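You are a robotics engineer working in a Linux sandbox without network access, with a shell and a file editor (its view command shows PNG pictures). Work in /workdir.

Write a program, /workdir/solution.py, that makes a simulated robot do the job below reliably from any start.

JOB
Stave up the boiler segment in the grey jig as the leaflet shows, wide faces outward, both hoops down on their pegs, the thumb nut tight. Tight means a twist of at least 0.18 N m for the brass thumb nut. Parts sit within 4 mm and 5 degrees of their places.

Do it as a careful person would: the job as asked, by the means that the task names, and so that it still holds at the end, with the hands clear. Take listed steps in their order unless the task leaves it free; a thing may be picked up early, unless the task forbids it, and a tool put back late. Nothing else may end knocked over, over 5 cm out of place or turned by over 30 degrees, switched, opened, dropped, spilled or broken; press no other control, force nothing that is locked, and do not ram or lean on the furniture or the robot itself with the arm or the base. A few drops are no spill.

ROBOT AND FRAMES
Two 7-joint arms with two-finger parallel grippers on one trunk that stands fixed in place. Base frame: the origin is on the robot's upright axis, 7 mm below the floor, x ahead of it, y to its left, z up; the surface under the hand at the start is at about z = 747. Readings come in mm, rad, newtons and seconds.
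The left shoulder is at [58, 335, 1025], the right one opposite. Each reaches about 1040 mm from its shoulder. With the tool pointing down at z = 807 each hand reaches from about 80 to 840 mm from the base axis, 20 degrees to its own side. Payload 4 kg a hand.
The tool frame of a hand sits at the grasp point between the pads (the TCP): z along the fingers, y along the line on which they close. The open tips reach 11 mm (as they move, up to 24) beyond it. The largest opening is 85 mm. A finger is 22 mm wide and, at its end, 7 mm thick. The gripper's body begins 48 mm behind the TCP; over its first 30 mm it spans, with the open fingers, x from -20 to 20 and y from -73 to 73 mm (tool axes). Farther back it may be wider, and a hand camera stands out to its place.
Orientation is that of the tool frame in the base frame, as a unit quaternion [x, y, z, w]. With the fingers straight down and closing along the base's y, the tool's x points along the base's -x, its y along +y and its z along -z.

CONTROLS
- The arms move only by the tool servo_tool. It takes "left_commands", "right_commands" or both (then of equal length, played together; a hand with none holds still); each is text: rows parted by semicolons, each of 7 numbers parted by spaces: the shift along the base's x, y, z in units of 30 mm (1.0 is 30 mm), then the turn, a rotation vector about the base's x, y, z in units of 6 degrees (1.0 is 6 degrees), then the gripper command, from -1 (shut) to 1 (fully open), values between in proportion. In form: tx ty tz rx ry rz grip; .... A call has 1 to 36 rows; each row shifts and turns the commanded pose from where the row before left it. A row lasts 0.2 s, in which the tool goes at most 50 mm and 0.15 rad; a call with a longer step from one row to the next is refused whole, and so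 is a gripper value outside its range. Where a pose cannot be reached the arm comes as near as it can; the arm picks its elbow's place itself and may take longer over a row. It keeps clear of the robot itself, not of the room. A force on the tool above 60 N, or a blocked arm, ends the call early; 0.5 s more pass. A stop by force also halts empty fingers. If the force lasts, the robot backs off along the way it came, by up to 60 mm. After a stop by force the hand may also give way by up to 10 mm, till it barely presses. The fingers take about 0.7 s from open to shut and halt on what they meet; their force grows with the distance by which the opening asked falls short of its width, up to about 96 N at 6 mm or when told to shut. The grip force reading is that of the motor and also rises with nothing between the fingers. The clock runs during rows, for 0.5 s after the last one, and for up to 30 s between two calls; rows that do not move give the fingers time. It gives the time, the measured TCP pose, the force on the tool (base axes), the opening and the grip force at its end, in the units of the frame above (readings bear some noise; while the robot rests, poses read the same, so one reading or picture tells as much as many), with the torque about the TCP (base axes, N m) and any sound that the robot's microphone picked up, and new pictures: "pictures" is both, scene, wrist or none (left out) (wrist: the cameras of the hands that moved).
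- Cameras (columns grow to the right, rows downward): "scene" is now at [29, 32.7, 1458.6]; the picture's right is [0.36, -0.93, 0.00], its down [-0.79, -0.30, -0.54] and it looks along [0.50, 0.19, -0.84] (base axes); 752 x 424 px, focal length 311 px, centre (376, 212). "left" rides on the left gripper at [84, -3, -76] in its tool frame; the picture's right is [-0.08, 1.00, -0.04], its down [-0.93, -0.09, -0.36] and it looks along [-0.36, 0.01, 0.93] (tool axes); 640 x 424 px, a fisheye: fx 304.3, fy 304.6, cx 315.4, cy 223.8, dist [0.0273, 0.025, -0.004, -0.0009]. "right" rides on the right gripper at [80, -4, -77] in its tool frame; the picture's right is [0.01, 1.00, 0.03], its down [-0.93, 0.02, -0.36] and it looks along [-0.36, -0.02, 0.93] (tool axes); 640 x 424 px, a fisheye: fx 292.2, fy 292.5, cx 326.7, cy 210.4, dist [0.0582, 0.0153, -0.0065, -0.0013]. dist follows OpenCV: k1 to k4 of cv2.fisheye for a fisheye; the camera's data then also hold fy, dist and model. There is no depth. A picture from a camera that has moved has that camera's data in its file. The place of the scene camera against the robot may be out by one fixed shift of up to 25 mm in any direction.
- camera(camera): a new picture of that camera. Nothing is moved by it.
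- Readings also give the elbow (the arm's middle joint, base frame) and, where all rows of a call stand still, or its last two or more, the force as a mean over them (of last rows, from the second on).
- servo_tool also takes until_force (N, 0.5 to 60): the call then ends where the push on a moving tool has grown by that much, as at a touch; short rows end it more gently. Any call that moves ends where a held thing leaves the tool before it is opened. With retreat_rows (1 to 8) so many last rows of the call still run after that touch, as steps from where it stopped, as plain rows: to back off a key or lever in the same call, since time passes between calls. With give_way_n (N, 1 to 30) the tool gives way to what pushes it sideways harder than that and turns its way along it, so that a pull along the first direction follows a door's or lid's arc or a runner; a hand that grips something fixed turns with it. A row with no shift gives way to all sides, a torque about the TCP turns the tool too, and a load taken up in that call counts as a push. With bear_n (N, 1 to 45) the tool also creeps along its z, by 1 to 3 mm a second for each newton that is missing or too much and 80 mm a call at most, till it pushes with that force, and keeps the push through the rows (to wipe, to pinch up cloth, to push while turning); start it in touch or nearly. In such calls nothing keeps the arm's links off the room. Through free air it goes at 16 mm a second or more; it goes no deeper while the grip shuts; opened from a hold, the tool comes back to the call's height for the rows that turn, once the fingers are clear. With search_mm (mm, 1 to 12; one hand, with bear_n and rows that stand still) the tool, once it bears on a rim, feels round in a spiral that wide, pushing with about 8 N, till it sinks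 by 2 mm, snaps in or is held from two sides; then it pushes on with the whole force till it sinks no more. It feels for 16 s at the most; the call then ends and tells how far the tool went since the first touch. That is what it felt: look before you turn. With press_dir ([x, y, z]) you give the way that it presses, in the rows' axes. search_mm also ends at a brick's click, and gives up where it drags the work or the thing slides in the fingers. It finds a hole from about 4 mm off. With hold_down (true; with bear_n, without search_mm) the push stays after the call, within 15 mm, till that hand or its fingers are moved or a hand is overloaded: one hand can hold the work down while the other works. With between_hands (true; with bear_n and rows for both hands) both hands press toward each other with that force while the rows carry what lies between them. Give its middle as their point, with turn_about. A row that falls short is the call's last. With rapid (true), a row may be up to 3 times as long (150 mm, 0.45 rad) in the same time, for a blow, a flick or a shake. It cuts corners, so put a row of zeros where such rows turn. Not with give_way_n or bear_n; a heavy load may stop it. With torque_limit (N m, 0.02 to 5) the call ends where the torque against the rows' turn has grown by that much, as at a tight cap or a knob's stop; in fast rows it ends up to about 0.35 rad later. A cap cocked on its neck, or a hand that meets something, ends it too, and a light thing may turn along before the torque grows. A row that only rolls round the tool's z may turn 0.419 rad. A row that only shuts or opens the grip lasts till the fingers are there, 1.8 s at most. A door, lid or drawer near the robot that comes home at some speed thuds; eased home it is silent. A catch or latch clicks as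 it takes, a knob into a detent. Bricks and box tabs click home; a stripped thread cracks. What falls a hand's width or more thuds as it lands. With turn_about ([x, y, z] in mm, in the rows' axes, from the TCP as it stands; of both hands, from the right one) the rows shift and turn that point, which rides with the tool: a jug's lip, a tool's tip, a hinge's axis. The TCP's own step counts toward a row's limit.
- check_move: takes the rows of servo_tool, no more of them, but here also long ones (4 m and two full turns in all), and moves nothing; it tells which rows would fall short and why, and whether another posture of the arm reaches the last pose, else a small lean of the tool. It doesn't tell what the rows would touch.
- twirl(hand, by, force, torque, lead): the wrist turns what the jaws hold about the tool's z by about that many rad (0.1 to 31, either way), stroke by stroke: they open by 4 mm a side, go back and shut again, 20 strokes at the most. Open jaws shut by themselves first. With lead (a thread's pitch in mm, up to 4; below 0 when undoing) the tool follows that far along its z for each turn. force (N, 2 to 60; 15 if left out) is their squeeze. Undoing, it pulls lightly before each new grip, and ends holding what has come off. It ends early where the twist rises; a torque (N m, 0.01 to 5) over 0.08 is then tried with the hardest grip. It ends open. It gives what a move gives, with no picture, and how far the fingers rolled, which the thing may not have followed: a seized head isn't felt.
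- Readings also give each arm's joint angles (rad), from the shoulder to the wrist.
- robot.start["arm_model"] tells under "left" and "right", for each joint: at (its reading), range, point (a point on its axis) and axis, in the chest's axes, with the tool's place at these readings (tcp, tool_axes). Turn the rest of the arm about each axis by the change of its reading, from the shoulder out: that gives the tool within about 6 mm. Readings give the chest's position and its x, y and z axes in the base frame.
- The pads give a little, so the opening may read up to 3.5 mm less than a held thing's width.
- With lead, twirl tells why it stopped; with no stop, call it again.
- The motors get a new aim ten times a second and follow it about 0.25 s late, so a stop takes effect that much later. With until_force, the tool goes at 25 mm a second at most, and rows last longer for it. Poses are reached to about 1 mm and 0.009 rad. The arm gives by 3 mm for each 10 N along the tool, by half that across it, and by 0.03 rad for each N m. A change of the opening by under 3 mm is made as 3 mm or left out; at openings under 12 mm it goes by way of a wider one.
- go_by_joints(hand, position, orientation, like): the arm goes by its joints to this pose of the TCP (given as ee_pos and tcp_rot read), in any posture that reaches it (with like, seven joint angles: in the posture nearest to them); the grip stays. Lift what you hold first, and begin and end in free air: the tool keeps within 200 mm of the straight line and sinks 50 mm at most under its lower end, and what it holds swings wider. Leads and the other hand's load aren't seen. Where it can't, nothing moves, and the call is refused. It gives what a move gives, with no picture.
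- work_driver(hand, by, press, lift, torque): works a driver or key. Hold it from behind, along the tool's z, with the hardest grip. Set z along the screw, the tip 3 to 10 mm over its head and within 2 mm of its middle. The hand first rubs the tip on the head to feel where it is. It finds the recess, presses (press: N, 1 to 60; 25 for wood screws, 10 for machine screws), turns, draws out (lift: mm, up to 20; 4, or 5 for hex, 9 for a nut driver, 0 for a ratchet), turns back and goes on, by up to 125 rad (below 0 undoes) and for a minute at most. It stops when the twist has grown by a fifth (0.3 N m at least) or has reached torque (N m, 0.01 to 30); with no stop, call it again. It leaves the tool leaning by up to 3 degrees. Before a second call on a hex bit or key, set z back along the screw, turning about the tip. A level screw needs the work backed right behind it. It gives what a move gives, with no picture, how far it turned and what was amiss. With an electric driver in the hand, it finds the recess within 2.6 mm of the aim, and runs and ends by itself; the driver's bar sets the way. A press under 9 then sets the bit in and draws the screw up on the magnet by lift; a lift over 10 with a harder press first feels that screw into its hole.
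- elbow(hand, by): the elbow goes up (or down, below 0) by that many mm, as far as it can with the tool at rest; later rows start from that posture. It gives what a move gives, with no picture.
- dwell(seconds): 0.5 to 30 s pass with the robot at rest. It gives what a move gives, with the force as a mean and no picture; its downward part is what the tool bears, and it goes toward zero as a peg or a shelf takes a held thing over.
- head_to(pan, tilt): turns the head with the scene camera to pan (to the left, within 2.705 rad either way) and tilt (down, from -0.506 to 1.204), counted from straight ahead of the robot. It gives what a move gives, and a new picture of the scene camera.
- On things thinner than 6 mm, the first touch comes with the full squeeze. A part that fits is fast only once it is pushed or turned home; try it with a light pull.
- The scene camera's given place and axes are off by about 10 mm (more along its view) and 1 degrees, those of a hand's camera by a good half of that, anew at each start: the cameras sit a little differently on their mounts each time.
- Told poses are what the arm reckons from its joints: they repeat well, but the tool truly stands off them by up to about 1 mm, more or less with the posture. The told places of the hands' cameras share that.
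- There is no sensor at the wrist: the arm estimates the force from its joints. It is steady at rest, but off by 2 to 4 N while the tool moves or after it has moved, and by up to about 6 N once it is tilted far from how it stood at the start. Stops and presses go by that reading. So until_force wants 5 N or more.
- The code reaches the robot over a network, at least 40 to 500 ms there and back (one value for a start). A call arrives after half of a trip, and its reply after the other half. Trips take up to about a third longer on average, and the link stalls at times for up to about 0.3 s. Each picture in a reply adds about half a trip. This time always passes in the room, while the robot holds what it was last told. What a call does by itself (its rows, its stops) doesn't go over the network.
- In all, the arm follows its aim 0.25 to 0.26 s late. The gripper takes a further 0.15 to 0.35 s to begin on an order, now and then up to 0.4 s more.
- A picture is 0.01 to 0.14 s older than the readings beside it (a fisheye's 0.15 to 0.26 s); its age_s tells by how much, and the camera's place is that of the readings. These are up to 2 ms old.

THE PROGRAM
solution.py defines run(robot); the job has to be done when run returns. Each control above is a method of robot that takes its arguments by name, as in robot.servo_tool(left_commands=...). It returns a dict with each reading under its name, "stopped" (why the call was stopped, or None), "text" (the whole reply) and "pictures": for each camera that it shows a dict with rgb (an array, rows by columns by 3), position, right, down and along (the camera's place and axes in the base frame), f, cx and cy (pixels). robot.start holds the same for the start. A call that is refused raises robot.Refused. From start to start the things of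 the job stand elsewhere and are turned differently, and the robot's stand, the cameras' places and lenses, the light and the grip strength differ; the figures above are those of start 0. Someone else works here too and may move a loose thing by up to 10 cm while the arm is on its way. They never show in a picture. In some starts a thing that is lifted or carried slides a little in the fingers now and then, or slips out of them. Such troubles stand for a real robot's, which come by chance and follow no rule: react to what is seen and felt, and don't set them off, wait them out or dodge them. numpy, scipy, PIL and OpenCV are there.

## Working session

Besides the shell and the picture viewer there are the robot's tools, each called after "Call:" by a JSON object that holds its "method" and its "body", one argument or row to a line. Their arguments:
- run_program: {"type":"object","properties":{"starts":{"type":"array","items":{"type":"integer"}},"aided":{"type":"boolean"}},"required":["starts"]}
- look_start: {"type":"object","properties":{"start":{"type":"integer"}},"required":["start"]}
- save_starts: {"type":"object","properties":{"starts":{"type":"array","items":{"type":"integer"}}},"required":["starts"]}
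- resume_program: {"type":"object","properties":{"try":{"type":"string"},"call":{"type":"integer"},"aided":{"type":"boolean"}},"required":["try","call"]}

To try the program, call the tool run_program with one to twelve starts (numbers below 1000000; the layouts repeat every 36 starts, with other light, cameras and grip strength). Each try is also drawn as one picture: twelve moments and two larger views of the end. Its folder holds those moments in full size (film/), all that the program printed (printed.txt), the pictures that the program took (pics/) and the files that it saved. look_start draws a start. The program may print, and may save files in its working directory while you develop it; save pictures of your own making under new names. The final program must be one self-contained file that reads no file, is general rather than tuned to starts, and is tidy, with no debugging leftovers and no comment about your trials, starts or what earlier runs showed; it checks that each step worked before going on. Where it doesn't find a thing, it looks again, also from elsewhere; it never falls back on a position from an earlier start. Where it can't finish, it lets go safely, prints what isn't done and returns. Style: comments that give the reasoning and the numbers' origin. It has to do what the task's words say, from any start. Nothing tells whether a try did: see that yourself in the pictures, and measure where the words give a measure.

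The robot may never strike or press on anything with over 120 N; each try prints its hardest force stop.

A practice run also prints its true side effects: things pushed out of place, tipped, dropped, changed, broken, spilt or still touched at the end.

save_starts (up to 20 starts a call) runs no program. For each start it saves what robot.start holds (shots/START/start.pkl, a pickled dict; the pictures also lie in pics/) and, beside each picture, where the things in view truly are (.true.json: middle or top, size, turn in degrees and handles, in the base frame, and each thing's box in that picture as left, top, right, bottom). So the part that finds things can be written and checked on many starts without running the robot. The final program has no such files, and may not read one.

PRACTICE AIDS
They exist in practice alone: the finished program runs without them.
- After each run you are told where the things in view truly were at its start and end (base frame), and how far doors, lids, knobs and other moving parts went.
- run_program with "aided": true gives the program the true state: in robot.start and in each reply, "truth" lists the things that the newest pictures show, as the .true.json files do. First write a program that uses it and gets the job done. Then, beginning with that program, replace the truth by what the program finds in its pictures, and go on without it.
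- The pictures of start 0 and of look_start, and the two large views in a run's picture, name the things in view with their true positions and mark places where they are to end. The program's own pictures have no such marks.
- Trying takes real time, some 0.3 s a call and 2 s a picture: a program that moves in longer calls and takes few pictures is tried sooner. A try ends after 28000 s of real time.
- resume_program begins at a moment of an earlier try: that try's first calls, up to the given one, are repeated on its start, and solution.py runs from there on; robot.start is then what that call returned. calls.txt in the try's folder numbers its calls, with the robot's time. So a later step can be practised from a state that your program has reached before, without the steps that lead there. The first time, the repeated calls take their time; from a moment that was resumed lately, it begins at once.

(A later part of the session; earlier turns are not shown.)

```bash
cd /workdir/src && wc -l *.py && cat 1_shapes.py 2_vision.py
```

```text
  317 1_shapes.py
  295 2_vision.py
  178 3_arm.py
  257 4_bench.py
  190 5_find.py
  331 6_hand.py
  300 7_job.py
   14 9_run.py
 1882 total
"""Staves up the boiler segment in its jig, in the order of the leaflet.

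Everything is found by matching the edges of simple solid models against the hand cameras' pictures.
The jig serves as the calibration target for the cameras and gives the size of the kit. Each part is
looked at again just before it is gripped, again in the hand over the jig, and once more in its place.

Lengths are in mm and angles in degrees unless said otherwise. A pose is a 4 x 4 matrix.
"""
import contextlib
import itertools

import cv2
import numpy as np
from scipy.optimize import linear_sum_assignment
from scipy.spatial.transform import Rotation

X, Y, Z = np.eye(3)


class Failed(Exception):
    """A step did not work; the text says which."""


class Lost(Exception):
    """A thing is not where it was thought to be, or has left the hand, near this place."""

    def __init__(self, place):
        super().__init__()
        self.place = place


# ----------------------------------------------------------------------------------------------
# Poses
# ----------------------------------------------------------------------------------------------

def frame(axes=np.eye(3), origin=(0, 0, 0)):
    pose = np.eye(4)
    pose[:3, :3], pose[:3, 3] = axes, origin
    return pose


def shift(vector):
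    return frame(origin=vector)


def turn(vector, about=(0, 0, 0)):
    """The turn by a rotation vector in degrees, about a point."""
    axes = cv2.Rodrigues(np.radians(np.asarray(vector, float)))[0]
    return frame(axes, about - axes @ about)


def turn_between(start, end):
    """The rotation vector in degrees that takes one pose's axes to another's."""
    return Rotation.from_matrix(end[:3, :3] @ start[:3, :3].T).as_rotvec(degrees=True)


def inverse(pose):
    return frame(pose[:3, :3].T, -pose[:3, 3] @ pose[:3, :3])


def apply(pose, points):
    return np.asarray(points, float) @ pose[:3, :3].T + pose[:3, 3]


def norm(vectors):
    return np.sqrt(np.sum(np.square(vectors), axis=-1))


def unit(vectors):
    return vectors / (norm(vectors)[..., None] + 1e-12)


def heading(degrees):
    return np.array([np.cos(np.radians(degrees)), np.sin(np.radians(degrees)), 0.0])


def bearing(vector):
    return np.degrees(np.arctan2(vector[1], vector[0]))


def wrap(degrees, period=360):
    return (degrees + period / 2) % period - period / 2


def angle(a, b):
    return np.degrees(np.arccos(np.clip(unit(a) @ unit(b), -1, 1)))


def swing(a, b):
    """The smallest rotation vector in degrees that takes direction a to direction b."""
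    return unit(np.cross(a, b)) * angle(a, b)


# ----------------------------------------------------------------------------------------------
# Solid models
# ----------------------------------------------------------------------------------------------

def polygon(sides, apothem):
    """A regular polygon with a flat toward x."""
    angles = (np.arange(sides) + 0.5) * 2 * np.pi / sides
    return np.c_[np.cos(angles), np.sin(angles)] * apothem / np.cos(np.pi / sides)


def rectangle(half_x, half_y):
    return np.array([(-half_x, -half_y), (half_x, -half_y), (half_x, half_y), (-half_x, half_y)])


class Solid:
    """A prism along z. Its outline is a radius or a convex polygon; a hole has the same form."""

    def __init__(self, bottom, top, outline, hole=0.0, at=(0, 0)):
        self.bottom, self.top, self.hole, self.at = bottom, top, hole, np.array(at, float)
        self.radius = outline if np.isscalar(outline) else None
        self.corners = polygon(24, outline * np.cos(np.pi / 24)) if self.radius else np.array(outline, float)
        self.sides = np.roll(self.corners, -1, 0) - self.corners
        self.normals = unit(np.c_[self.sides[:, 1], -self.sides[:, 0]])
        self.offsets = np.sum(self.normals * self.corners, 1)
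        self.middle = np.r_[self.at, (bottom + top) / 2]
        self.extent = np.hypot(norm(self.corners).max(), (top - bottom) / 2)
        self.fixed_edges = np.vstack([self._rims(1.0), self._uprights(self.corners[:4 * (len(self.corners) == 4)])]
                                     + [self._rims(hole / (self.radius or self.offsets[0]))] * bool(hole))

    def _rims(self, factor):
        """Rows of point and tangent along the top and bottom rims; short edges are sampled closer."""
        if self.radius:
            angles = np.linspace(0, 2 * np.pi, int(10 + self.radius * factor), endpoint=False)
            points = np.c_[np.cos(angles), np.sin(angles)] * self.radius
            tangents = np.c_[-np.sin(angles), np.cos(angles)]
        else:
            counts = np.maximum(1, np.sqrt(norm(self.sides) * factor)).astype(int)
            along = np.concatenate([(np.arange(n) + 1) / (n + 1) for n in counts])[:, None]
            tangents = np.repeat(self.sides, counts, 0)
            points = np.repeat(self.corners, counts, 0) + along * tangents
        level = np.ones(len(points))
        return np.vstack([np.c_[points * factor + self.at, level * z, unit(tangents), level * 0]
                          for z in (self.bottom, self.top)])

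    def _uprights(self, feet):
        heights = np.linspace(self.bottom, self.top, int(3 + (self.top - self.bottom) / 7))[1:-1]
        return np.array([[*(foot + self.at), z, *Z] for foot in feet for z in heights]).reshape(-1, 6)

    def edges(self, eye):
        """The sharp edges, and for a round or many-sided solid its outline as seen from the eye."""
        if len(self.corners) == 4:
            return self.fixed_edges
        eye = eye[:2] - self.at
        rays = self.corners - eye
        spread = np.arctan2(rays[:, 0] * eye[1] - rays[:, 1] * eye[0], -rays @ eye)
        return np.vstack([self.fixed_edges, self._uprights(self.corners[[spread.argmin(), spread.argmax()]])])

    def hides(self, points, eye, skin):
        """Which points' lines of sight pass through the solid, less a skin of this thickness."""
        def span(room, rate):
            ratio = room / np.where(np.abs(rate) < 1e-9, 1e-9, rate)
            return np.where(rate <= -1e-9, ratio, 0).max(1), np.where(rate > -1e-9, ratio, 1).min(1)

        sight = eye - points
        depth, rate = (points[:, :2] - self.at) @ self.normals.T, sight[:, :2] @ self.normals.T
        enter, leave = span(np.c_[self.offsets - depth, self.top - points[:, 2], points[:, 2] - self.bottom] - skin,
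                            np.c_[rate, sight[:, 2], -sight[:, 2]])
        hidden = enter < leave
        if self.hole:
            hole_in, hole_out = span(self.hole + skin - depth, rate)
            hidden &= (enter < hole_in) | (leave > hole_out)
        return hidden

    def distance(self, points):
        """How far points lie outside the solid (negative inside)."""
        flat = points[..., :2] - self.at
        if len(self.corners) == 4:
            beyond = np.abs(flat) - np.abs(self.corners).max(0)
            across = norm(np.maximum(beyond, 0)) + np.minimum(beyond.max(-1), 0)
        else:
            radius = norm(flat)
            across = radius - norm(self.corners[0])
            if self.hole:
                across = np.maximum(across, self.hole - radius)
        along = np.maximum(points[..., 2] - self.top, self.bottom - points[..., 2])
        return np.hypot(np.maximum(across, 0), np.maximum(along, 0)) + np.minimum(np.maximum(across, along), 0)


class Shape:
    """A kind of thing. It looks the same again after a turn by `period` about its z (0: it is round)."""

    def __init__(self, name, period, solids):
        self.name, self.period, self.solids = name, period, solids
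        self.hull = np.vstack([solid.fixed_edges[:, :3] for solid in solids]
                              + [[*(corner + solid.at), z] for solid in solids
                                 for corner in solid.corners for z in (solid.bottom, solid.top)])
        self.height = self.hull[:, 2].max()
        self.middle = Z * (self.height + self.hull[:, 2].min()) / 2
        self.extent = norm(self.hull - self.middle).max()


# The kit at its nominal size, as measured with calibrated close-up pictures. Origins lie at the
# middle of the underside; the jig's lies on top of its plate, with x toward a tall peg.
PLATE, RING_TOP, POST_TOP, STUD_TOP = 12.6, 15.7, 96.9, 114.7
PEG_CIRCLE, SHORT_PEG, TALL_PEG = 65.0, 28.2, 54.6
DISC_TOP = 11.6
JIG = Shape("jig", 180, [
    Solid(-PLATE, 0, rectangle(76.7, 76.7)), Solid(0, RING_TOP, polygon(12, 52.8), hole=44.6),
    Solid(0, POST_TOP, 7.44), Solid(POST_TOP, STUD_TOP, 3.9),
    *(Solid(0, TALL_PEG, 4.53, at=(side * PEG_CIRCLE, 0)) for side in (1, -1)),
    *(Solid(0, SHORT_PEG, 4.53, at=(0, side * PEG_CIRCLE)) for side in (1, -1))])
FORMER = Shape("former", 0, [Solid(0.5, DISC_TOP - 0.8, 38.3, hole=7.94), Solid(DISC_TOP, 24.5, 13.85, hole=7.94)])
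SLEEVE = Shape("sleeve", 0, [Solid(0, 51.0, 12.2, hole=7.96)])
NUT = Shape("thumb nut", 0, [Solid(0, 4.0, 8.3, hole=3.8), Solid(4.0, 17.1, 15.6, hole=3.8)])
HOOP = Shape("hoop", 180, [Solid(0, 13.0, polygon(12, 50.4), hole=44.8),
                           *(Solid(0, 13.0, rectangle(12.6, 7.2), at=(side * 60.7, 0)) for side in (1, -1))])
# The wide face of a stave looks toward its -y.
STAVE = Shape("stave", 360, [Solid(0, 87.0, [(-11.35, -2.38), (11.35, -2.38), (10.05, 2.38), (-10.05, 2.38)])])
RACK = Shape("rack", 180, [Solid(0, 14.7, rectangle(54.6, 33.8))])
SLOTS = [np.array([33.95 * column, 20.75 * row, 3.9]) for row in (-1, 1) for column in (-1, 0, 1)]
FULL_RACK = Shape("rack", 180, RACK.solids + [Solid(z, z + STAVE.height, rectangle(11, 2.38), at=(x, y))
                                              for x, y, z in SLOTS])
STICK = Shape("wax stick", 0, [Solid(0, 46.0, 5.5)])
# These are the same with either end up.
REVERSIBLE = (SLEEVE, HOOP, STAVE)


class Thing:
    """A shape at a pose. `size` is its scale against the nominal shape."""

    def __init__(self, shape, pose, size=1.0):
        self.shape, self.pose, self.size = shape, pose, size
        self.support = 0.0

    def at(self, pose):
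        return Thing(self.shape, pose, self.size)

    def world(self, points):
        return apply(self.pose, np.asarray(points) * self.size)

    def local(self, points):
        return (points - self.pose[:3, 3]) @ self.pose[:3, :3] / self.size

    @property
    def origin(self):
        return self.pose[:3, 3]

    @property
    def axis(self):
        return self.pose[:3, 2]

    @property
    def stands(self):
        return angle(self.axis, Z) < 7

    @property
    def middle(self):
        return self.world(self.shape.middle)

    @property
    def hull(self):
        return self.world(self.shape.hull)

    @property
    def end_for_end(self):
        return turn(Y * 180, self.shape.middle * self.size)

    def resting(self, attitude):
        """The pose with these axes in which the thing's middle is over the origin and it touches z = 0."""
        turned = self.at(frame(attitude[:3, :3]))
        return shift(-np.r_[turned.middle[:2], turned.hull[:, 2].min()]) @ turned.pose

    def hides(self, points, eye, skin=0.15):
        points, eye = self.local(points), self.local(eye)
        sight = unit(eye - points)
        hidden = np.zeros(len(points), bool)
        for solid in self.shape.solids:
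            away = solid.middle - eye
            near = ~hidden & (away @ away - (sight @ away) ** 2 < solid.extent ** 2)
            if near.any():
                hidden[near] = solid.hides(points[near], eye, skin)
        return hidden

    def edges(self, eye, others=()):
        """Points and tangents of the edges that can be seen from the eye."""
        rows = np.vstack([solid.edges(self.local(eye)) for solid in self.shape.solids])
        points, tangents = self.world(rows[:, :3]), rows[:, 3:] @ self.pose[:3, :3].T
        for thing in [self, *(other for other in others if other is not self)]:
            seen = ~thing.hides(points, eye)
            points, tangents = points[seen], tangents[seen]
        return points, tangents

    def distance(self, points):
        points = self.local(points)
        return self.size * np.min([solid.distance(points) for solid in self.shape.solids], axis=0)


# Half the width of a finger pad.
PAD = 11.0


def fingertip(opening):
    """How far the tips reach beyond the TCP: they swing on links of 57.5 mm, from 11 mm when open."""
    return np.sqrt(57.5 ** 2 - (opening / 2 - 5.5) ** 2) - 34.0


def finger_balls(opening):
    """Both fingers as rows of centre and radius in the tool frame: pads of 22 x 7 mm, then the links."""
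    tip, half = fingertip(opening), opening / 2
    balls = [(x, half + 3.5, tip - back, 3.6) for x in (-8, -4, 0, 4, 8) for back in (3, 8, 14, 20, 26, 32)]
    balls += [(x, half + out, tip - back, radius) for x in (-6, 6) for out, back, radius
              in ((7, 24, 5), (8, 33, 6), (9, 44, 8), (18, 47, 8), (26, 52, 8))]
    balls += [(x, (half + 26) * (1 - part) + 60 * part, (tip - 52) * (1 - part) - 72 * part, 10)
              for x in (-8, 8) for part in (0.3, 0.65, 1)]
    balls += [(x, (half + 9) * (1 - part) + 14 * part, (tip - 44) * (1 - part) - 77 * part, 8)
              for x in (-12, 12) for part in (0.2, 0.45, 0.7)]
    return np.vstack([balls, np.array(balls) * (1, -1, 1, 1)])


# Behind the fingers: the palm, the wrist, the camera on its bracket, and the plug opposite to it.
BODY_BALLS = np.array([(0, 0, -95, 40), (0, 0, -135, 46), (0, 0, -185, 50), (0, 0, -245, 50), (0, 0, -309, 60),
                       (86, 0, -86, 24), (62, 0, -112, 22), (50, 0, -160, 36), (-55, 0, -110, 22)], float)


# ----------------------------------------------------------------------------------------------
# Seeing
# ----------------------------------------------------------------------------------------------

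# Shares of a model's edge points that find an edge: a chance fit over several views stays under SURE.
# LIKELY is enough for a thing that is expected at just that place.
SURE, LIKELY = 0.56, 0.42
# The same for `outlined`: a chance fit stays under PLAIN, a true one in dim light is still over FAINT.
PLAIN, FAINT = 0.45, 0.36


def sample(image, pixels, how=cv2.INTER_LINEAR):
    pixels = pixels.astype(np.float32)
    return cv2.remap(image, pixels[..., 0], pixels[..., 1], how)


class Offset:
    """A small correction to a camera's told pose, in the camera's own frame."""

    def __init__(self):
        self.pose = np.eye(4)


class View:
    """One picture with its camera. `mount` is shared by a camera's views, `drift` is this view's own."""

    def __init__(self, picture, mount, tool=None, opening=None):
        left, _, right = np.linalg.svd(np.array([picture[key] for key in ("right", "down", "along")]).T)
        self.told = frame(left @ right, picture["position"])
        self.mount, self.drift, self.tool = mount, Offset(), tool
        self.focal = np.array([picture["f"], picture.get("fy", picture["f"])])
        self.centre = np.array([picture["cx"], picture["cy"]])
< truncated 20 characters >picture.get("dist") if picture.get("model") == "fisheye" else None
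        self.rgb = np.array(picture["rgb"], np.uint8)
        self.clear = self._clear_part(opening)

    def _clear_part(self, opening):
        """The pixels that show the room: not the border, the fisheye's dark rim or the own fingers."""
        rows, columns = np.indices(self.rgb.shape[:2])
        clear = np.zeros(rows.shape, np.uint8)
        clear[4:-4, 4:-4] = 1
        if self.tool is not None:
            clear[np.hypot(columns - self.centre[0], rows - self.centre[1]) > 305] = 0
            balls = finger_balls(opening)
            centres = apply(self.tool, balls[:, :3])
            radii = self.focal[0] * balls[:, 3] / norm(centres - self.eye) + 2
            for pixel, radius in zip(self.project(centres), radii):
                cv2.circle(clear, tuple(np.rint(pixel).astype(int).tolist()), int(radius), 0, -1)
        return clear

    @property
    def pose(self):
        return self.told @ self.mount.pose @ self.drift.pose

    @property
    def eye(self):
        return self.pose[:3, 3]

    def project(self, points):
        seen = apply(inverse(self.pose), points)
        if self.bend is None:
            return self.centre + self.focal * seen[..., :2] / np.maximum(seen[..., 2:], 1e-3)
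        off_axis = norm(seen[..., :2]) + 1e-9
        theta = np.arctan2(off_axis, seen[..., 2])
        bent = theta * np.polyval([*self.bend[::-1], 1], np.minimum(theta, 1.4) ** 2)
        return self.centre + self.focal * seen[..., :2] * (bent / off_axis)[..., None]

    def shows(self, points):
        return sample(self.clear, self.project(np.atleast_2d(points))[None], cv2.INTER_NEAREST)[0] > 0

    def edge_map(self, blur, known):
        """Per pixel: the doubled angle of the edge there as a vector of length 0 to 1, and 1 if clear.

        Each edge is scaled by its own contrast, so that light and colours hardly matter. The edges of
        the known things are left out."""
        image = cv2.GaussianBlur(self.rgb.astype(np.float32), (0, 0), 0.8)
        dx, dy = (cv2.Scharr(image, -1, *order) / 32 for order in ((1, 0), (0, 1)))
        xx, xy, yy = (np.einsum("ijk,ijk->ij", a, b) for a, b in ((dx, dx), (dx, dy), (dy, dy)))
        grain = 4 * np.median((xx + yy)[self.clear > 0]) + 4
        contrast = cv2.dilate(xx + yy, np.ones((3, 3))) + grain
        edges = np.dstack([xx - yy, 2 * xy]) * (self.clear / contrast)[..., None]
        for thing in known:
            points, tangents = thing.edges(self.eye, known)
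            dashes = self.project(np.stack([points - 4 * tangents, points + 4 * tangents], 1))
            cv2.polylines(edges, list(np.rint(dashes).astype(np.int32)), False, (0, 0), 3)
        edges = cv2.GaussianBlur(edges, (0, 0), blur) * np.hypot(1, blur / 0.8)
        return np.dstack([edges / np.maximum(1, norm(edges))[..., None], self.clear]).astype(np.float32)

    def nearest_edges(self, pixels, normals, reach):
        """Along each normal: how far off the best edge within reach lies, and its weight from 0 to 1."""
        steps = np.arange(-reach - 1, reach + 1.01, 0.5)
        lines = pixels[:, None] + normals[:, None] * steps[:, None]
        image = cv2.GaussianBlur(self.rgb.astype(np.float32), (0, 0), 0.5)
        along = normals[:, None, ::-1] * (-1, 1)
        profile = np.mean([sample(image, lines + along * aside, cv2.INTER_CUBIC)
                           for aside in (-1.5, -0.5, 0.5, 1.5)], axis=0)
        slope = norm(profile[:, 2:] - profile[:, :-2])
        before, here, after = slope[:, :-2], slope[:, 1:-1], slope[:, 2:]
        merit = np.sqrt(here) * (here > before) * (here >= after) * np.exp(-0.7 * (steps[2:-2] / reach) ** 2)
        best = np.arange(len(pixels)), merit.argmax(1)
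        vertex = 0.25 * (before - after)[best] / np.minimum((before - 2 * here + after)[best], -1e-6)
        # Grain alone makes slopes of about 4 grey levels a pixel.
        weight = np.clip((here[best] - 4) / 8, 0, 1) * (merit[best] > 0)
        return steps[2:-2][best[1]] + np.clip(vertex, -0.5, 0.5), weight

    def match(self, thing, others, reach):
        """Pairs the thing's visible edge points with edges of the picture.

        Returns the points, how many pixels each moves across its edge per mm, the misses and the weights."""
        points, tangents = thing.edges(self.eye, others)
        if len(points):
            keep = self.shows(points) & (np.abs(np.sum(tangents * unit(points - self.eye), 1)) < 0.99)
            points, tangents = points[keep], tangents[keep]
        if not len(points):
            return points, points, np.zeros(0), np.zeros(0)
        pixels = self.project(points)
        rates = (self.project(points[:, None] + 0.01 * np.eye(3)) - pixels[:, None]) / 0.01
        normals = unit(np.einsum("ij,ijk->ik", tangents, rates))[:, ::-1] * (-1, 1)
        return (points, np.einsum("ijk,ik->ij", rates, normals), *self.nearest_edges(pixels, normals, reach))


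class Freedom:
    """Lets a fit move a Thing or an Offset. `spread` is the doubt about its present pose: shifts and
    turns along the axes of `basis` (a camera's own for an Offset), then the relative size."""

    def __init__(self, target, shifts, turns, basis=None, size=0.0):
        self.target, self.basis = target, basis
        self.spread = np.r_[np.broadcast_to(shifts, 3), np.radians(np.broadcast_to(turns, 3)), size]
        if basis is None and isinstance(target, Thing):
            self.basis = shift(target.middle)

    def effect(self, thing, view, points, rates):
        """Pixels that the matched points move for one spread of each freedom."""
        if self.target is thing:
            basis, sign = self.basis, 1
        elif self.target is view.mount or self.target is view.drift:
            basis, sign = view.pose, -1
        else:
            return np.zeros((len(points), 7))
        moments = np.cross(points - basis[:3, 3], rates)
        growth = np.sum((points - thing.origin) * rates, 1)
        return sign * np.c_[rates @ basis[:3, :3], moments @ basis[:3, :3], growth] * self.spread

    def move(self, step):
        step = step * self.spread
        change = shift(step[:3]) @ turn(np.degrees(step[3:6]))
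        if self.basis is None:
            self.target.pose = self.target.pose @ change
        else:
            self.target.pose = self.basis @ change @ inverse(self.basis) @ self.target.pose
            self.target.size *= 1 + step[6]


def fit(things, views, freedoms, others=(), reaches=(4, 3, 2, 1.5)):
    """Moves what is free until the things' edges lie on the pictures' edges (robust least squares).

    Leaves in each thing's `support` the share of its visible edge points that found an edge."""
    moved = np.zeros(7 * len(freedoms))
    for reach in reaches:
        matches = [(thing, view, *view.match(thing, [*things, *others], reach)) for thing in things for view in views]
        effects = np.vstack([np.hstack([freedom.effect(*match[:4]) for freedom in freedoms]) for match in matches])
        misses, weights = (np.concatenate([match[column] for match in matches]) for column in (4, 5))
        step = np.zeros_like(moved)
        for tolerance in reach * (0.2 + 0.5 ** np.arange(1, 8)):
            weighted = effects.T * (2 * weights / (1 + ((misses - effects @ step) / tolerance) ** 2))
            step = np.linalg.solve(weighted @ effects + np.eye(len(step)), weighted @ misses - moved)
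        moved += step
        for freedom, part in zip(freedoms, step.reshape(-1, 7)):
            freedom.move(part)
    hits = weights * (np.abs(misses - effects @ step) < 0.8)
    for thing in things:
        own = np.concatenate([np.full(len(match[2]), match[0] is thing) for match in matches])
        thing.support = hits[own].sum() / max(own.sum(), 12)


def outlined(thing, views, others):
    """From 0 to 1, how well the views show the thing's edges, as a whole and on its weakest side.

    A false fit along the edge of a tray or the bench has its long sides but no ends."""
    matches = [view.match(thing, others, 1.5) for view in views]
    points, rates, misses, weights = (np.concatenate(column) for column in zip(*matches))
    outward = rates @ thing.pose[:3, :3] * np.sum(rates * (points - thing.middle), 1)[:, None]
    sides, hits = np.c_[outward, -outward].argmax(1), weights * np.exp(-misses ** 2)
    counts = np.bincount(sides, minlength=6)
    shares = (np.bincount(sides, hits, 6) / (counts + 3))[counts >= min(12, np.sort(counts)[2])]
    return np.sqrt(shares.min() * hits.sum() / (len(hits) + 25))


def refined(thing, views, others):
    """The best of several fits that start a few mm apart: a single fit may settle on the wrong edges."""
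    flips = (0, 180) if thing.shape is STAVE else (0,)
    for step in (6, 3):
        # Most things come to rest flat on one of their faces.
        normal = max([*thing.pose[:3, :3].T, *-thing.pose[:3, :3].T], key=lambda axis: axis[2])
        flat = turn(swing(normal, Z), thing.middle) @ thing.pose
        poses = [thing.pose @ shift(step * way) for way in (0 * Z, X, -X, Y, -Y, Z, -Z)]
        poses += [shift(step * way) @ flat for way in (0 * Z, Z, -Z)]
        guesses = [thing.at(pose @ turn(Z * flip)) for pose in poses for flip in flips]
        for guess in guesses:
            fit([guess], views, [Freedom(guess, 3, 8)], others, (4, 3, 2, 1.5, 1.5))
            guess.support += outlined(guess, views, others)
        thing = max(guesses, key=lambda guess: guess.support)
    thing.support = outlined(thing, views, others)
    return thing


def bevel(stave, view):
    """How much crisper the ends of a stave's top look along the model's bevels than along the opposite ones.

    It is in grey levels, and below 0 if the wide face is on the other side. Grain alone gives up to 1."""
    image = cv2.GaussianBlur(view.rgb.astype(np.float32), (0, 0), 0.6)
    (wide, near), (narrow, far) = STAVE.solids[0].corners[1:3]
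    across, total = np.linspace(-1.7, 1.7, 7)[:, None], 0
    for end, slant in itertools.product((1, -1), repeat=2):
        along = (wide + narrow) / 2 + slant * across * (narrow - wide) / (far - near) + np.linspace(-2, 2, 17)
        points = stave.world(np.dstack(np.broadcast_arrays(end * along, across, STAVE.height)))
        profile = sample(image, view.project(points), cv2.INTER_CUBIC).mean(0)
        total += slant * norm(profile[2:] - profile[:-2]).max() * view.shows(points[3, 8])[0]
    return total


def drifts(views):
    """The arm's told pose is true to about half a mm, differently in each posture."""
    return [Freedom(view.drift, 0.4, 0.06) for view in views]


class EdgeSpace:
    """What several views say about edges over a patch of the bench, level by level.

    A cell holds a quadratic form whose value for a direction tells how well an edge in that direction,
    through that cell, agrees with the pictures. A shape is then tried at every cell at once."""

    PAIRS = ([0, 1, 2, 0, 0, 1], [0, 1, 2, 1, 2, 2])

    def __init__(self, views, patch, half, cell, known=()):
        self.views, self.patch, self.cell, self.known, self.levels = views, patch, cell, known, {}
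        self.xs, self.ys = (np.arange(-side, side + cell, cell) for side in np.broadcast_to(half, 2))
        self.maps = [view.edge_map(max(0.6, 0.6 * cell * view.focal[0] / (view.eye[2] - patch[2, 3])), known)
                     for view in views]

    def level(self, index):
        if index not in self.levels:
            cells = np.dstack(np.broadcast_arrays(self.xs[None], self.ys[:, None], index * self.cell))
            total, count = 0, 0
            first, second = self.PAIRS
            for view, edge_map in zip(self.views, self.maps):
                seen = sample(edge_map, view.project(apply(self.patch, cells)))
                camera = inverse(self.patch) @ view.pose
                rays = unit(cells - camera[:3, 3]).astype(np.float32)
                right, down, along = camera[:3, :3].T.astype(np.float32)
                # The picture's right and down, carried from the optical axis over to each ray.
                carry = (rays + along) / (1.001 + rays @ along)[..., None]
                right, down = (axis - carry * (rays @ axis)[..., None] for axis in (right, down))
                cosine, sine = seen[..., :1], seen[..., 1:2]
                total = total + (down[..., first] * (cosine * down - sine * right)[..., second]
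                                 - right[..., first] * (cosine * right + sine * down)[..., second])
                count = count + seen[..., 2:]
            self.levels[index] = total / np.maximum(count, min(2, len(self.views)))
            for thing in self.known:
                self.levels[index][thing.distance(apply(self.patch, cells)) < -self.cell] = (-1, -1, -1, 0, 0, 0)
        return self.levels[index]

    def scores(self, thing, heights):
        """How well the thing, posed over the patch's origin, fits when shifted to each height and cell."""
        eyes = [thing.middle + 300 * Z + 130 * heading(way) for way in (30, 150, 270)]
        points, tangents = (np.vstack(part) for part in zip(*(thing.edges(eye) for eye in eyes)))
        forms = tangents[:, self.PAIRS[0]] * tangents[:, self.PAIRS[1]] * (1, 1, 1, 2, 2, 2)
        cells, owner = np.unique(np.rint(points / self.cell).astype(int), axis=0, return_inverse=True)
        weights = np.zeros((len(cells), 6), np.float32)
        # From above an upright edge is seen much shortened, and counts that much less.
        np.add.at(weights, owner.ravel(), forms / np.sum(1 - 0.75 * tangents[:, 2] ** 2))
        rim = np.abs(cells[:, :2]).max()
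        rows, columns = len(self.ys) - 2 * rim, len(self.xs) - 2 * rim
        for height in heights:
            raised = cells + (rim, rim, round(height / self.cell))
            yield np.pad(sum(self.level(z)[y:y + rows, x:x + columns] @ weight
                             for (x, y, z), weight in zip(raised, weights)), rim)

    def search(self, thing, poses, count, heights=(0,)):
        """The best few unlike places for the thing in any of these poses, as new things with their score."""
        found = []
        for pose in poses:
            for height, scores in zip(heights, self.scores(thing.at(pose), heights)):
                peaks = np.argwhere((scores == cv2.dilate(scores, np.ones((9, 9)))) & (scores > 0.05))
                for row, column in peaks[np.argsort(-scores[tuple(peaks.T)])[:min(count, 6)]]:
                    found.append(thing.at(self.patch @ shift((self.xs[column], self.ys[row], height)) @ pose))
                    found[-1].support = scores[row, column]
        best = []
        for guess in sorted(found, key=lambda guess: -guess.support):
            if len(best) < count and all(norm(guess.middle - other.middle) > 4 * self.cell
                                         or angle(guess.axis, other.axis) > 20 for other in best):
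                best.append(guess)
        return best
```

```bash
cd /workdir/src && cat 3_arm.py 4_bench.py
```

```text
# ----------------------------------------------------------------------------------------------
# Moving
# ----------------------------------------------------------------------------------------------

DOWN = frame(np.diag([-1.0, 1.0, -1.0]))
# Link lengths from the robot's arm model. The stretched arm reaches 735 mm to the wrist.
UPPER_ARM, FOREARM, HAND = 420.8, 314.4, 309.4
REACH = 724.0
# A row may go 50 mm and 0.15 rad. Loads are carried at half that speed.
ROW_MM, CARRY_MM, ROW_DEGREES = 45.0, 22.0, 8.3
OPEN, SHUT = 85.0, 0.0
# The joints of a parked arm with its elbow straight up, from which `Arm.posture` holds good.
PARKED_JOINTS = [-0.3, -0.1, 0.0, 1.9, 0.0, 1.35, -1.3]
# About where the camera sits in the tool frame, and a line of sight that passes the fingers.
CAMERA, FREE_SIGHT = np.array([82.0, 0, -76]), np.array([-0.21, 0, 0.98])


def pointing(yaw, lean=(0, 0, 0)):
    """The tool pointing down, turned about the upright and then leant by a rotation vector."""
    return turn(lean) @ turn(Z * yaw) @ DOWN


def yaw_and_lean(tool):
    lean = swing(-Z, tool[:3, 2])
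    return bearing(-(turn(-lean) @ tool)[:3, 0]), lean


def between(start, end, part):
    return frame((turn(turn_between(start, end) * part) @ start)[:3, :3],
                 start[:3, 3] + part * (end[:3, 3] - start[:3, 3]))


def ramp(value, begin, limit):
    """A cost that is 0 before `begin`, grows to 1 at `limit` and is infinite past it."""
    part = (value - begin) / (limit - begin)
    return np.where(part > 1, np.inf, np.maximum(part, 0) ** 2)


class Link:
    """The robot, with its newest reply."""

    def __init__(self, robot):
        self.robot, self.reply = robot, robot.start

    def call(self, control, **arguments):
        try:
            reply = getattr(self.robot, control)(**arguments)
        except self.robot.Refused as refusal:
            raise Failed(f"{control} was refused: {refusal}") from refusal
        self.reply = {**self.reply, **reply}
        return reply


class Arm:
    """One arm with its gripper and camera. Rows are steps, so it keeps track of the commanded pose."""

    def __init__(self, link, side):
        self.link, self.side = link, side
        self.outward = 1 if side == "left" else -1
        self.shoulder = np.array(link.reply["chest position"]) + (59, 335 * self.outward, 0)
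        # Parked, the hand is beside the trunk and high, with the camera to the outside.
        self.home = shift(self.shoulder + (250, 80 * self.outward, 40)) @ pointing(-90 * self.outward)
        self.aim, self.opening = self.tool, min(self.width, OPEN)
        self.mount = Offset()
        self.first_view = View(link.reply["pictures"][side], self.mount, self.tool, self.width)
        # What the hand holds, that thing's pose in the tool frame, and the opening it makes.
        self.load = self.held = self.held_width = None

    def reading(self, name):
        return np.array(self.link.reply[f"{self.side}_{name}"], float)

    @property
    def tool(self):
        return frame(Rotation.from_quat(self.reading("tcp_rot")).as_matrix(), self.reading("ee_pos"))

    @property
    def width(self):
        return float(self.reading("gripper_width"))

    @property
    def carried(self):
        return self.tool @ self.held

    def posture(self, tools):
        """For tool poses: the wrist, its distance from the shoulder, its bend and its roll.

        The arm keeps its elbow about 30 degrees outward of straight up."""
        wrists = tools[..., :3, 3] - HAND * tools[..., :3, 2]
        stretch = norm(wrists - self.shoulder)
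        line, length = unit(wrists - self.shoulder), np.clip(stretch, 150, UPPER_ARM + FOREARM - 1)[..., None]
        along = (UPPER_ARM ** 2 - FOREARM ** 2 + length ** 2) / (2 * length)
        up = unit(Z - line * line[..., 2:])
        aside = (0.87 * up + 0.5 * self.outward * np.cross(up, line)) * np.sqrt(np.abs(UPPER_ARM ** 2 - along ** 2))
        forearm = np.einsum("...i,...ij->...j", unit(line * (length - along) - aside), tools[..., :3, :3])
        bend = np.degrees(np.arccos(np.clip(forearm[..., 2], -1, 1)))
        return wrists, stretch, bend, np.degrees(np.arctan2(forearm[..., 1], forearm[..., 0]))

    def strain(self, tools):
        """How near tool poses come to the arm's limits; infinite where it cannot take them.

        The wrist bends by 117 and rolls by 175 degrees at most; the margins allow for another elbow."""
        wrists, stretch, bend, roll = self.posture(tools)
        return (ramp(stretch, 660, REACH) + ramp(stretch, 400, 310) + ramp(wrists[..., 0], 300, 190)
                + ramp(bend, 100, 113) + ramp(bend, 40, 20) + ramp(np.abs(roll), 115, 155))

    def commands(self, rows):
        text = ";".join(" ".join(f"{value:.5f}" for value in (*row, self.opening / 42.5 - 1)) for row in rows)
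        return {self.side + "_commands": text}

    def follow(self, path, step=ROW_MM, rest=0, **options):
        """Goes through the tool poses at `step` mm a row, then rests for some rows.

        Returns whether the move ran to its end."""
        rows, poses = [], [self.aim]
        for goal in path:
            start = poses[-1]
            move, twist = goal[:3, 3] - start[:3, 3], turn_between(start, goal)
            count = int(max(norm(move) / step, norm(twist) / min(ROW_DEGREES, step / 2))) + 1
            rows += [np.r_[move / 30, twist / 6] / count] * count
            poses += [between(start, goal, (index + 1) / count) for index in range(count)]
        rows += [np.zeros(6)] * rest
        poses += poses[-1:] * rest
        for first in range(0, len(rows), 36):
            reply = self.link.call("servo_tool", **self.commands(rows[first:first + 36]), **options)
            self.aim = poses[first:first + 37][-1]
            cut_short = reply["stopped"] or "the commanded pose" in reply["text"] or "out of reach" in reply["text"]
            if cut_short or "bear_n" in options:
                self._take_up_aim(reply["text"], poses[first:first + 37])
            elif norm(self.reading("contact_force")) < 5:
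                # The commanded pose creeps by tenths of a mm a call, and a free tool sticks within 0.8 mm of it.
                lag = norm((self.aim - self.tool)[:3, 3])
                self.aim = between(self.tool, self.aim, min(0.5, 0.8 / (lag + 1e-6)))
            self.check_load()
            if cut_short:
                return False
        return True

    def unwind(self):
        """Parks by way of the joints, which also puts right an arm that stands twisted."""
        self.link.call("go_by_joints", hand=self.side, position=self.home[:3, 3].tolist(), like=PARKED_JOINTS,
                       orientation=Rotation.from_matrix(self.home[:3, :3]).as_quat().tolist())
        self.aim = self.tool

    def check_load(self):
        if self.load and ("left the tool" in self.link.reply["text"] or self.width < self.held_width - 3):
            place, self.load = self.load.at(self.carried).middle, None
            raise Lost(place)

    def _take_up_aim(self, text, poses):
        """After a touch the commanded pose stays on the rows' line; after other stops it is the measured one."""
        self.aim = self.tool
        if "on the row" in text:
            here, stops = self.tool[:3, 3], []
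            for start, end in itertools.pairwise(poses):
                line = end[:3, 3] - start[:3, 3]
                stops.append(between(start, end, np.clip((here - start[:3, 3]) @ line / (line @ line + 1e-9), -1, 1)))
            self.aim = min(stops, key=lambda stop: norm(stop[:3, 3] - here))

    def go(self, tool, step=ROW_MM, **options):
        return self.follow([tool], step, **options)

    def nudge(self, vector, step=ROW_MM, **options):
        return self.go(shift(vector) @ self.aim, step, **options)

    def carry(self, pose, step, **options):
        """Moves the load toward a pose."""
        return self.go(pose @ inverse(self.held), step, **options)

    def grip(self, opening):
        self.opening = opening
        self.follow([], rest=1)

    def view(self):
        reply = self.link.call("camera", camera=self.side)
        self.check_load()
        return View(reply["pictures"][self.side], self.mount, self.tool, self.width)


class Bench:
    """The two arms and what they know about the things on the bench."""

    def __init__(self, robot):
        self.link = Link(robot)
        self.arms = [Arm(self.link, side) for side in ("left", "right")]
        self.jig = None
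        self.things, self.fitted = [], []
        # The arm that moved last, the thing that was just searched for, and tool poses that did not work.
        self.active, self.just_found, self.shunned = None, None, []

    @property
    def size(self):
        return self.jig.size

    @property
    def top(self):
        """The bench top under the jig: x to the right, y toward the leaflet."""
        return shift(self.jig.origin - Z * PLATE * self.size) @ turn(Z * bearing(self.jig.pose[:3, 0]))

    @property
    def level(self):
        return self.jig.origin[2] - PLATE * self.size

    def all(self, shape):
        return [thing for thing in self.things if thing.shape is shape]

    def besides(self, thing):
        return [other for other in self.things if other is not thing]

    # Free movement -----------------------------------------------------------------------------

    def clearance(self, tools, balls, ignore=()):
        """For each tool pose, the least room between these balls on the tool and the known things."""
        centres = np.einsum("nij,kj->nki", tools[:, :3, :3], balls[:, :3]) + tools[:, None, :3, 3]
        room = np.full(centres.shape[:2], 100.0)
        for thing in self.things:
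            if thing not in ignore:
                near = norm(centres - thing.middle) < thing.shape.extent * thing.size + balls[:, 3] + 30
                room[near] = np.minimum(room[near], thing.distance(centres[near]))
        return np.minimum((room - balls[:, 3]).min(1), 30)

    def trespass(self, tools, opening):
        """How far the hand reaches behind the kit, where the leaflet stands and leans back."""
        balls, tools = np.vstack([finger_balls(opening), BODY_BALLS]), inverse(self.top) @ tools
        centres = np.einsum("nij,kj->nki", tools[:, :3, :3], balls[:, :3]) + tools[:, None, :3, 3]
        return np.maximum((centres[..., 1] + balls[:, 3] - 0.25 * centres[..., 2]).max(1) - 180, 0)

    def bulk(self, arm):
        """The hand and its load as balls in the tool frame."""
        balls = [finger_balls(arm.width), finger_balls(max(arm.opening, arm.width * bool(arm.load))), BODY_BALLS]
        if arm.load:
            hull = arm.load.at(arm.held).world(arm.load.shape.hull[::2])
            balls.append(np.c_[hull, np.zeros(len(hull))])
        return np.vstack(balls)

    def route(self, arm, start, end):
        """Tool poses that go up, across and down, as low as clears everything; None if there is no such way.

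        Things that can roll stay just over the bench as long as they can, so as not to fall far if they
        slip. Where the arm is too short the tool leans toward the shoulder, about its lowest point."""
        balls = self.bulk(arm)
        # Just over the bench, the racks, the staves and the stud, and well over all.
        levels = self.level + self.size * np.array([30, 65, 112, 143, 175])[0 if arm.load and not arm.load.shape.period else 2:]

        def bottom(tool):
            return np.min(apply(tool, balls[:, :3])[:, 2] - balls[:, 3])

        def raised(tool, height):
            for _ in range(60):
                tool = shift(Z * max(0, height - bottom(tool))) @ tool
                centres = apply(tool, balls[:, :3])
                pivot = centres[np.argmin(centres[:, 2] - balls[:, 3])]
                wrist, stretch, _, _ = arm.posture(tool)
                if stretch < REACH + 3:
                    break
                hinge = unit(np.cross(wrist - pivot, arm.shoulder - pivot))
                tool = turn(hinge * (stretch - REACH - 2.5) / 7, pivot) @ tool
            return tool

        def climb(tool, first, last):
            return [raised(tool, level) for level in np.linspace(first, last, int(abs(last - first) / 35) + 2)[1:]]

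        def lowest_level(first, last):
            for level in levels:
                ends = raised(first, level), raised(last, level)
                if self.clearance(np.array([between(*ends, part) for part in np.linspace(0, 1, 5)]), balls).min() > 10:
                    return level
            return np.inf

        (first_yaw, first_lean), (last_yaw, last_lean) = yaw_and_lean(start), yaw_and_lean(end)
        short_way = wrap(last_yaw - first_yaw)
        line = end[:3, 3] - start[:3, 3]
        for yaw in (short_way, short_way - np.copysign(360, short_way)):
            count = int(max(norm(line) / 42, np.hypot(yaw, norm(last_lean - first_lean)) / 7.5)) + 1
            stations = [shift(start[:3, 3] + part * line)
                        @ pointing(first_yaw + part * yaw, first_lean + part * (last_lean - first_lean))
                        for part in np.linspace(0, 1, count + 1)]
            if arm.load:
                stations = [shift(Z * min(0, bottom(start) - bottom(tool))) @ tool for tool in stations]
            heights = [lowest_level(*ends) for ends in itertools.pairwise(stations)]
            if np.isfinite(heights).all():
                heights = [bottom(start), *np.minimum(np.maximum.accumulate(heights),
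                                                      np.maximum.accumulate(heights[::-1])[::-1]), bottom(end)]
                path = [start]
                for tool, (before, after) in zip(stations, itertools.pairwise(heights)):
                    path += [raised(tool, before), *climb(tool, before, after)]
                path.append(end)
                # The wrist cannot roll through its stop.
                if np.abs(np.diff(arm.posture(np.array(path))[3])).max() < 180:
                    return [b for a, b in itertools.pairwise(path) if not np.allclose(a, b, atol=1e-6)]
        return None

    def travel(self, arm, tool, opening=None):
        """Takes one hand to a pose in free air, with the other one out of the way."""
        for other in self.arms:
            if other is not arm:
                self.park(other)
        self.active = arm
        self.move(arm, tool, opening)

    def move(self, arm, tool, opening=None):
        if opening is not None:
            arm.opening = opening
        for _ in range(2):
            path = self.route(arm, arm.aim, tool)
            # The rest lets the arm settle: a picture may be a quarter of a second older than its pose.
            if path is not None and arm.follow(path, CARRY_MM if arm.load else ROW_MM, rest=3):
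                return
            self.rise_clear(arm)
            arm.unwind()
        self.shunned.append(tool)
        raise Failed(f"the {arm.side} arm does not get to where it is wanted")

    def rise_clear(self, arm, least=0):
        """Goes straight up until the hand and its load are over the stud."""
        balls = self.bulk(arm)
        short = self.jig.world(Z * STUD_TOP)[2] + 3 - np.min(apply(arm.aim, balls[:, :3])[:, 2] - balls[:, 3])
        arm.nudge(max(short, least) * Z, 12, rest=1)

    def park(self, arm):
        if norm((arm.aim - arm.home)[:3, 3]) > 20:
            self.move(arm, arm.home)

    # Looking -----------------------------------------------------------------------------------

    def viewpoint(self, target, distance, unlike):
        """The arm and tool pose that best show a point, from another side than the views in `unlike`."""
        leans = [np.zeros(3)] + [heading(way) * lean for way in range(0, 360, 45) for lean in (15, 30, 50)]
        turns = np.array([shift(target) @ pointing(yaw, lean) for yaw in range(0, 360, 30) for lean in leans])
        # The far end of the bench can be seen only from twice as far off.
        tools = np.vstack([turns @ shift(-CAMERA - times * distance * FREE_SIGHT) for times in (1, 2)])
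        tools[:, 2, 3] = np.maximum(tools[:, 2, 3], self.level + 135 * self.size)
        sights = unit(tools[:, :3] @ np.r_[CAMERA, 1] - target)
        room = self.clearance(tools, np.vstack([finger_balls(OPEN), finger_balls(20), BODY_BALLS]))
        costs = (ramp(room, 25, 15) + self.trespass(tools, OPEN) / 5 + 4 * (1 - sights[:, 2])
                 + 5 * (tools[:, 2, 2] > -0.8) + np.repeat((0, 8), len(turns)))
        for view in unlike:
            costs += 3 * np.exp(-(norm(sights - unit(view.eye - target)) / 0.45) ** 2)
        options = []
        for arm in self.arms:
            effort = np.abs(arm.posture(tools)[3] - arm.posture(arm.aim)[3]) / 200
            total = costs + arm.strain(tools) + effort + norm(tools[:, :3, 3] - arm.aim[:3, 3]) / 600
            options.append((total.min(), arm, tools[total.argmin()]))
        cost, arm, tool = min(options, key=lambda option: option[0])
        if not np.isfinite(cost):
            raise Failed("no hand can look at a place on the bench")
        return arm, tool

    def look_at(self, target, distance=220, unlike=()):
        arm, tool = self.viewpoint(target, distance, unlike)
        # The fingers open only once they are up, where they cannot sweep anything over.
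        self.travel(arm, tool)
        if arm.opening < OPEN:
            arm.grip(OPEN)
        return arm.view()

    def first_views(self):
        """Pictures to find the jig in: those at the start, then with the hands moved about."""
        for arm in self.arms:
            yield arm.first_view
        for step in ((60, 40, 0), (-160, 40, 0)):
            for arm in self.arms:
                arm.nudge(np.array(step) * (1, arm.outward, 1), rest=2)
                yield arm.view()

    def find_jig(self):
        for view in self.first_views():
            # All that the arms can reach ahead, at the height of a work bench.
            space = EdgeSpace([view], shift((560, 0, 750)), (360, 480), 5)
            guesses = space.search(Thing(JIG, np.eye(4), 1.02), [turn(Z * yaw) for yaw in range(0, 180, 10)], 3)
            guesses += [guess.at(guess.pose @ turn(Z * 90)) for guess in guesses]
            for guess in guesses * 2:
                fit([guess], [view], [Freedom(guess, (8, 8, 15), (0, 0, 6))], reaches=(5, 3, 1.5))
            self.jig = max(guesses, key=lambda guess: guess.support)
            if self.jig.support > 0.65:
                self.things = [self.jig]
                self.face_jig()
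                return
        raise Failed("the jig was not found")

    def face_jig(self):
        """The jig looks the same after half a turn; its y is to point away from the robot."""
        if self.jig.pose[:2, 1] @ self.jig.origin[:2] < 0:
            self.jig.pose = self.jig.pose @ turn(Z * 180)

    def calibration_poses(self, arm):
        """Views of the jig spread over the wrist's roll, each leaning another way.

        They are near and far by turns, which tells the jig's size from the camera's place."""
        leans = [heading(way) * lean for way in range(0, 360, 30) for lean in (10, 25)]
        turns = np.array([shift(self.jig.origin + 15 * Z) @ pointing(yaw, lean)
                          for yaw in range(0, 360, 15) for lean in leans])
        rolls = np.array([120, 60, 0, -60, -120]) * np.sign(arm.posture(arm.aim)[3] + 1e-6)
        chosen = []
        for roll, distance in zip(rolls, (340, 250, 250, 340, 250)):
            tools = turns @ shift(-CAMERA - distance * FREE_SIGHT)
            costs = (arm.strain(tools) + self.trespass(tools, OPEN) / 5 + ramp(tools[:, 2, 3] - self.level, 195, 180)
                     + ((arm.posture(tools)[3] - roll) / 25) ** 2
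                     + sum(2 * np.exp(-(norm(tools[:, :3, 2] - tool[:3, 2]) / 0.45) ** 2) for tool in chosen))
            if np.isfinite(costs.min()):
                chosen.append(tools[costs.argmin()])
        return chosen

    def lock_on(self, view):
        """The jig as one uncalibrated view shows it, or None."""
        guesses = EdgeSpace([view], self.jig.pose, 125, 3).search(self.jig, [np.eye(4)], 1, range(-36, 37, 6))
        for guess in guesses * 2:
            fit([guess], [view], [Freedom(guess, (6, 6, 15), 1)], reaches=(5, 3, 1.5))
        best = max(guesses, key=lambda guess: guess.support, default=None)
        return best if best and best.support > SURE else None

    def calibrate(self, views):
        """Finds the jig's pose and size together with how the two cameras truly sit on the hands.

        Their told places are about 5 mm and half a degree off, far more than the parts' play."""
        seen = [(view, jig) for view in views if (jig := self.lock_on(view))]
        views = [view for view, _ in seen]
        if min(sum(view.mount is arm.mount for view in views) for arm in self.arms) < 4:
            raise Failed("the jig was not seen well enough to calibrate the cameras")
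        # A linear first guess. Unknown: the jig's origin and growth, then each mount's shift and turn.
        rows = []
        for view, jig in seen:
            axes, sight = view.told[:3, :3], jig.origin - view.eye
            mount = np.c_[axes, np.cross(axes.T, sight).T]
            rows.append(np.c_[np.eye(3), -sight, np.hstack([-mount * (view.mount is arm.mount) for arm in self.arms])])
        rows = np.vstack(rows + [np.diag(1 / np.r_[[1e6] * 3, 0.05, ([5] * 3 + [0.01] * 3) * 2])])
        guess = np.linalg.lstsq(rows, np.concatenate([jig.origin for _, jig in seen] + [np.zeros(16)]), rcond=None)[0]
        self.jig.pose[:3, 3], self.jig.size = guess[:3], self.size * (1 + guess[3])
        for arm, mount in zip(self.arms, guess[4:].reshape(2, 6)):
            arm.mount.pose = shift(mount[:3]) @ turn(np.degrees(mount[3:]))
        for reaches in ((5, 4, 3), (2, 1.5, 1.5)):
            fit([self.jig], views, [Freedom(self.jig, 5, (0, 0, 2), size=0.02), *drifts(views),
                                    *(Freedom(arm.mount, 4, 0.7) for arm in self.arms)], reaches=reaches)
        if self.jig.support < SURE:
            raise Failed("the views of the jig do not agree")
```

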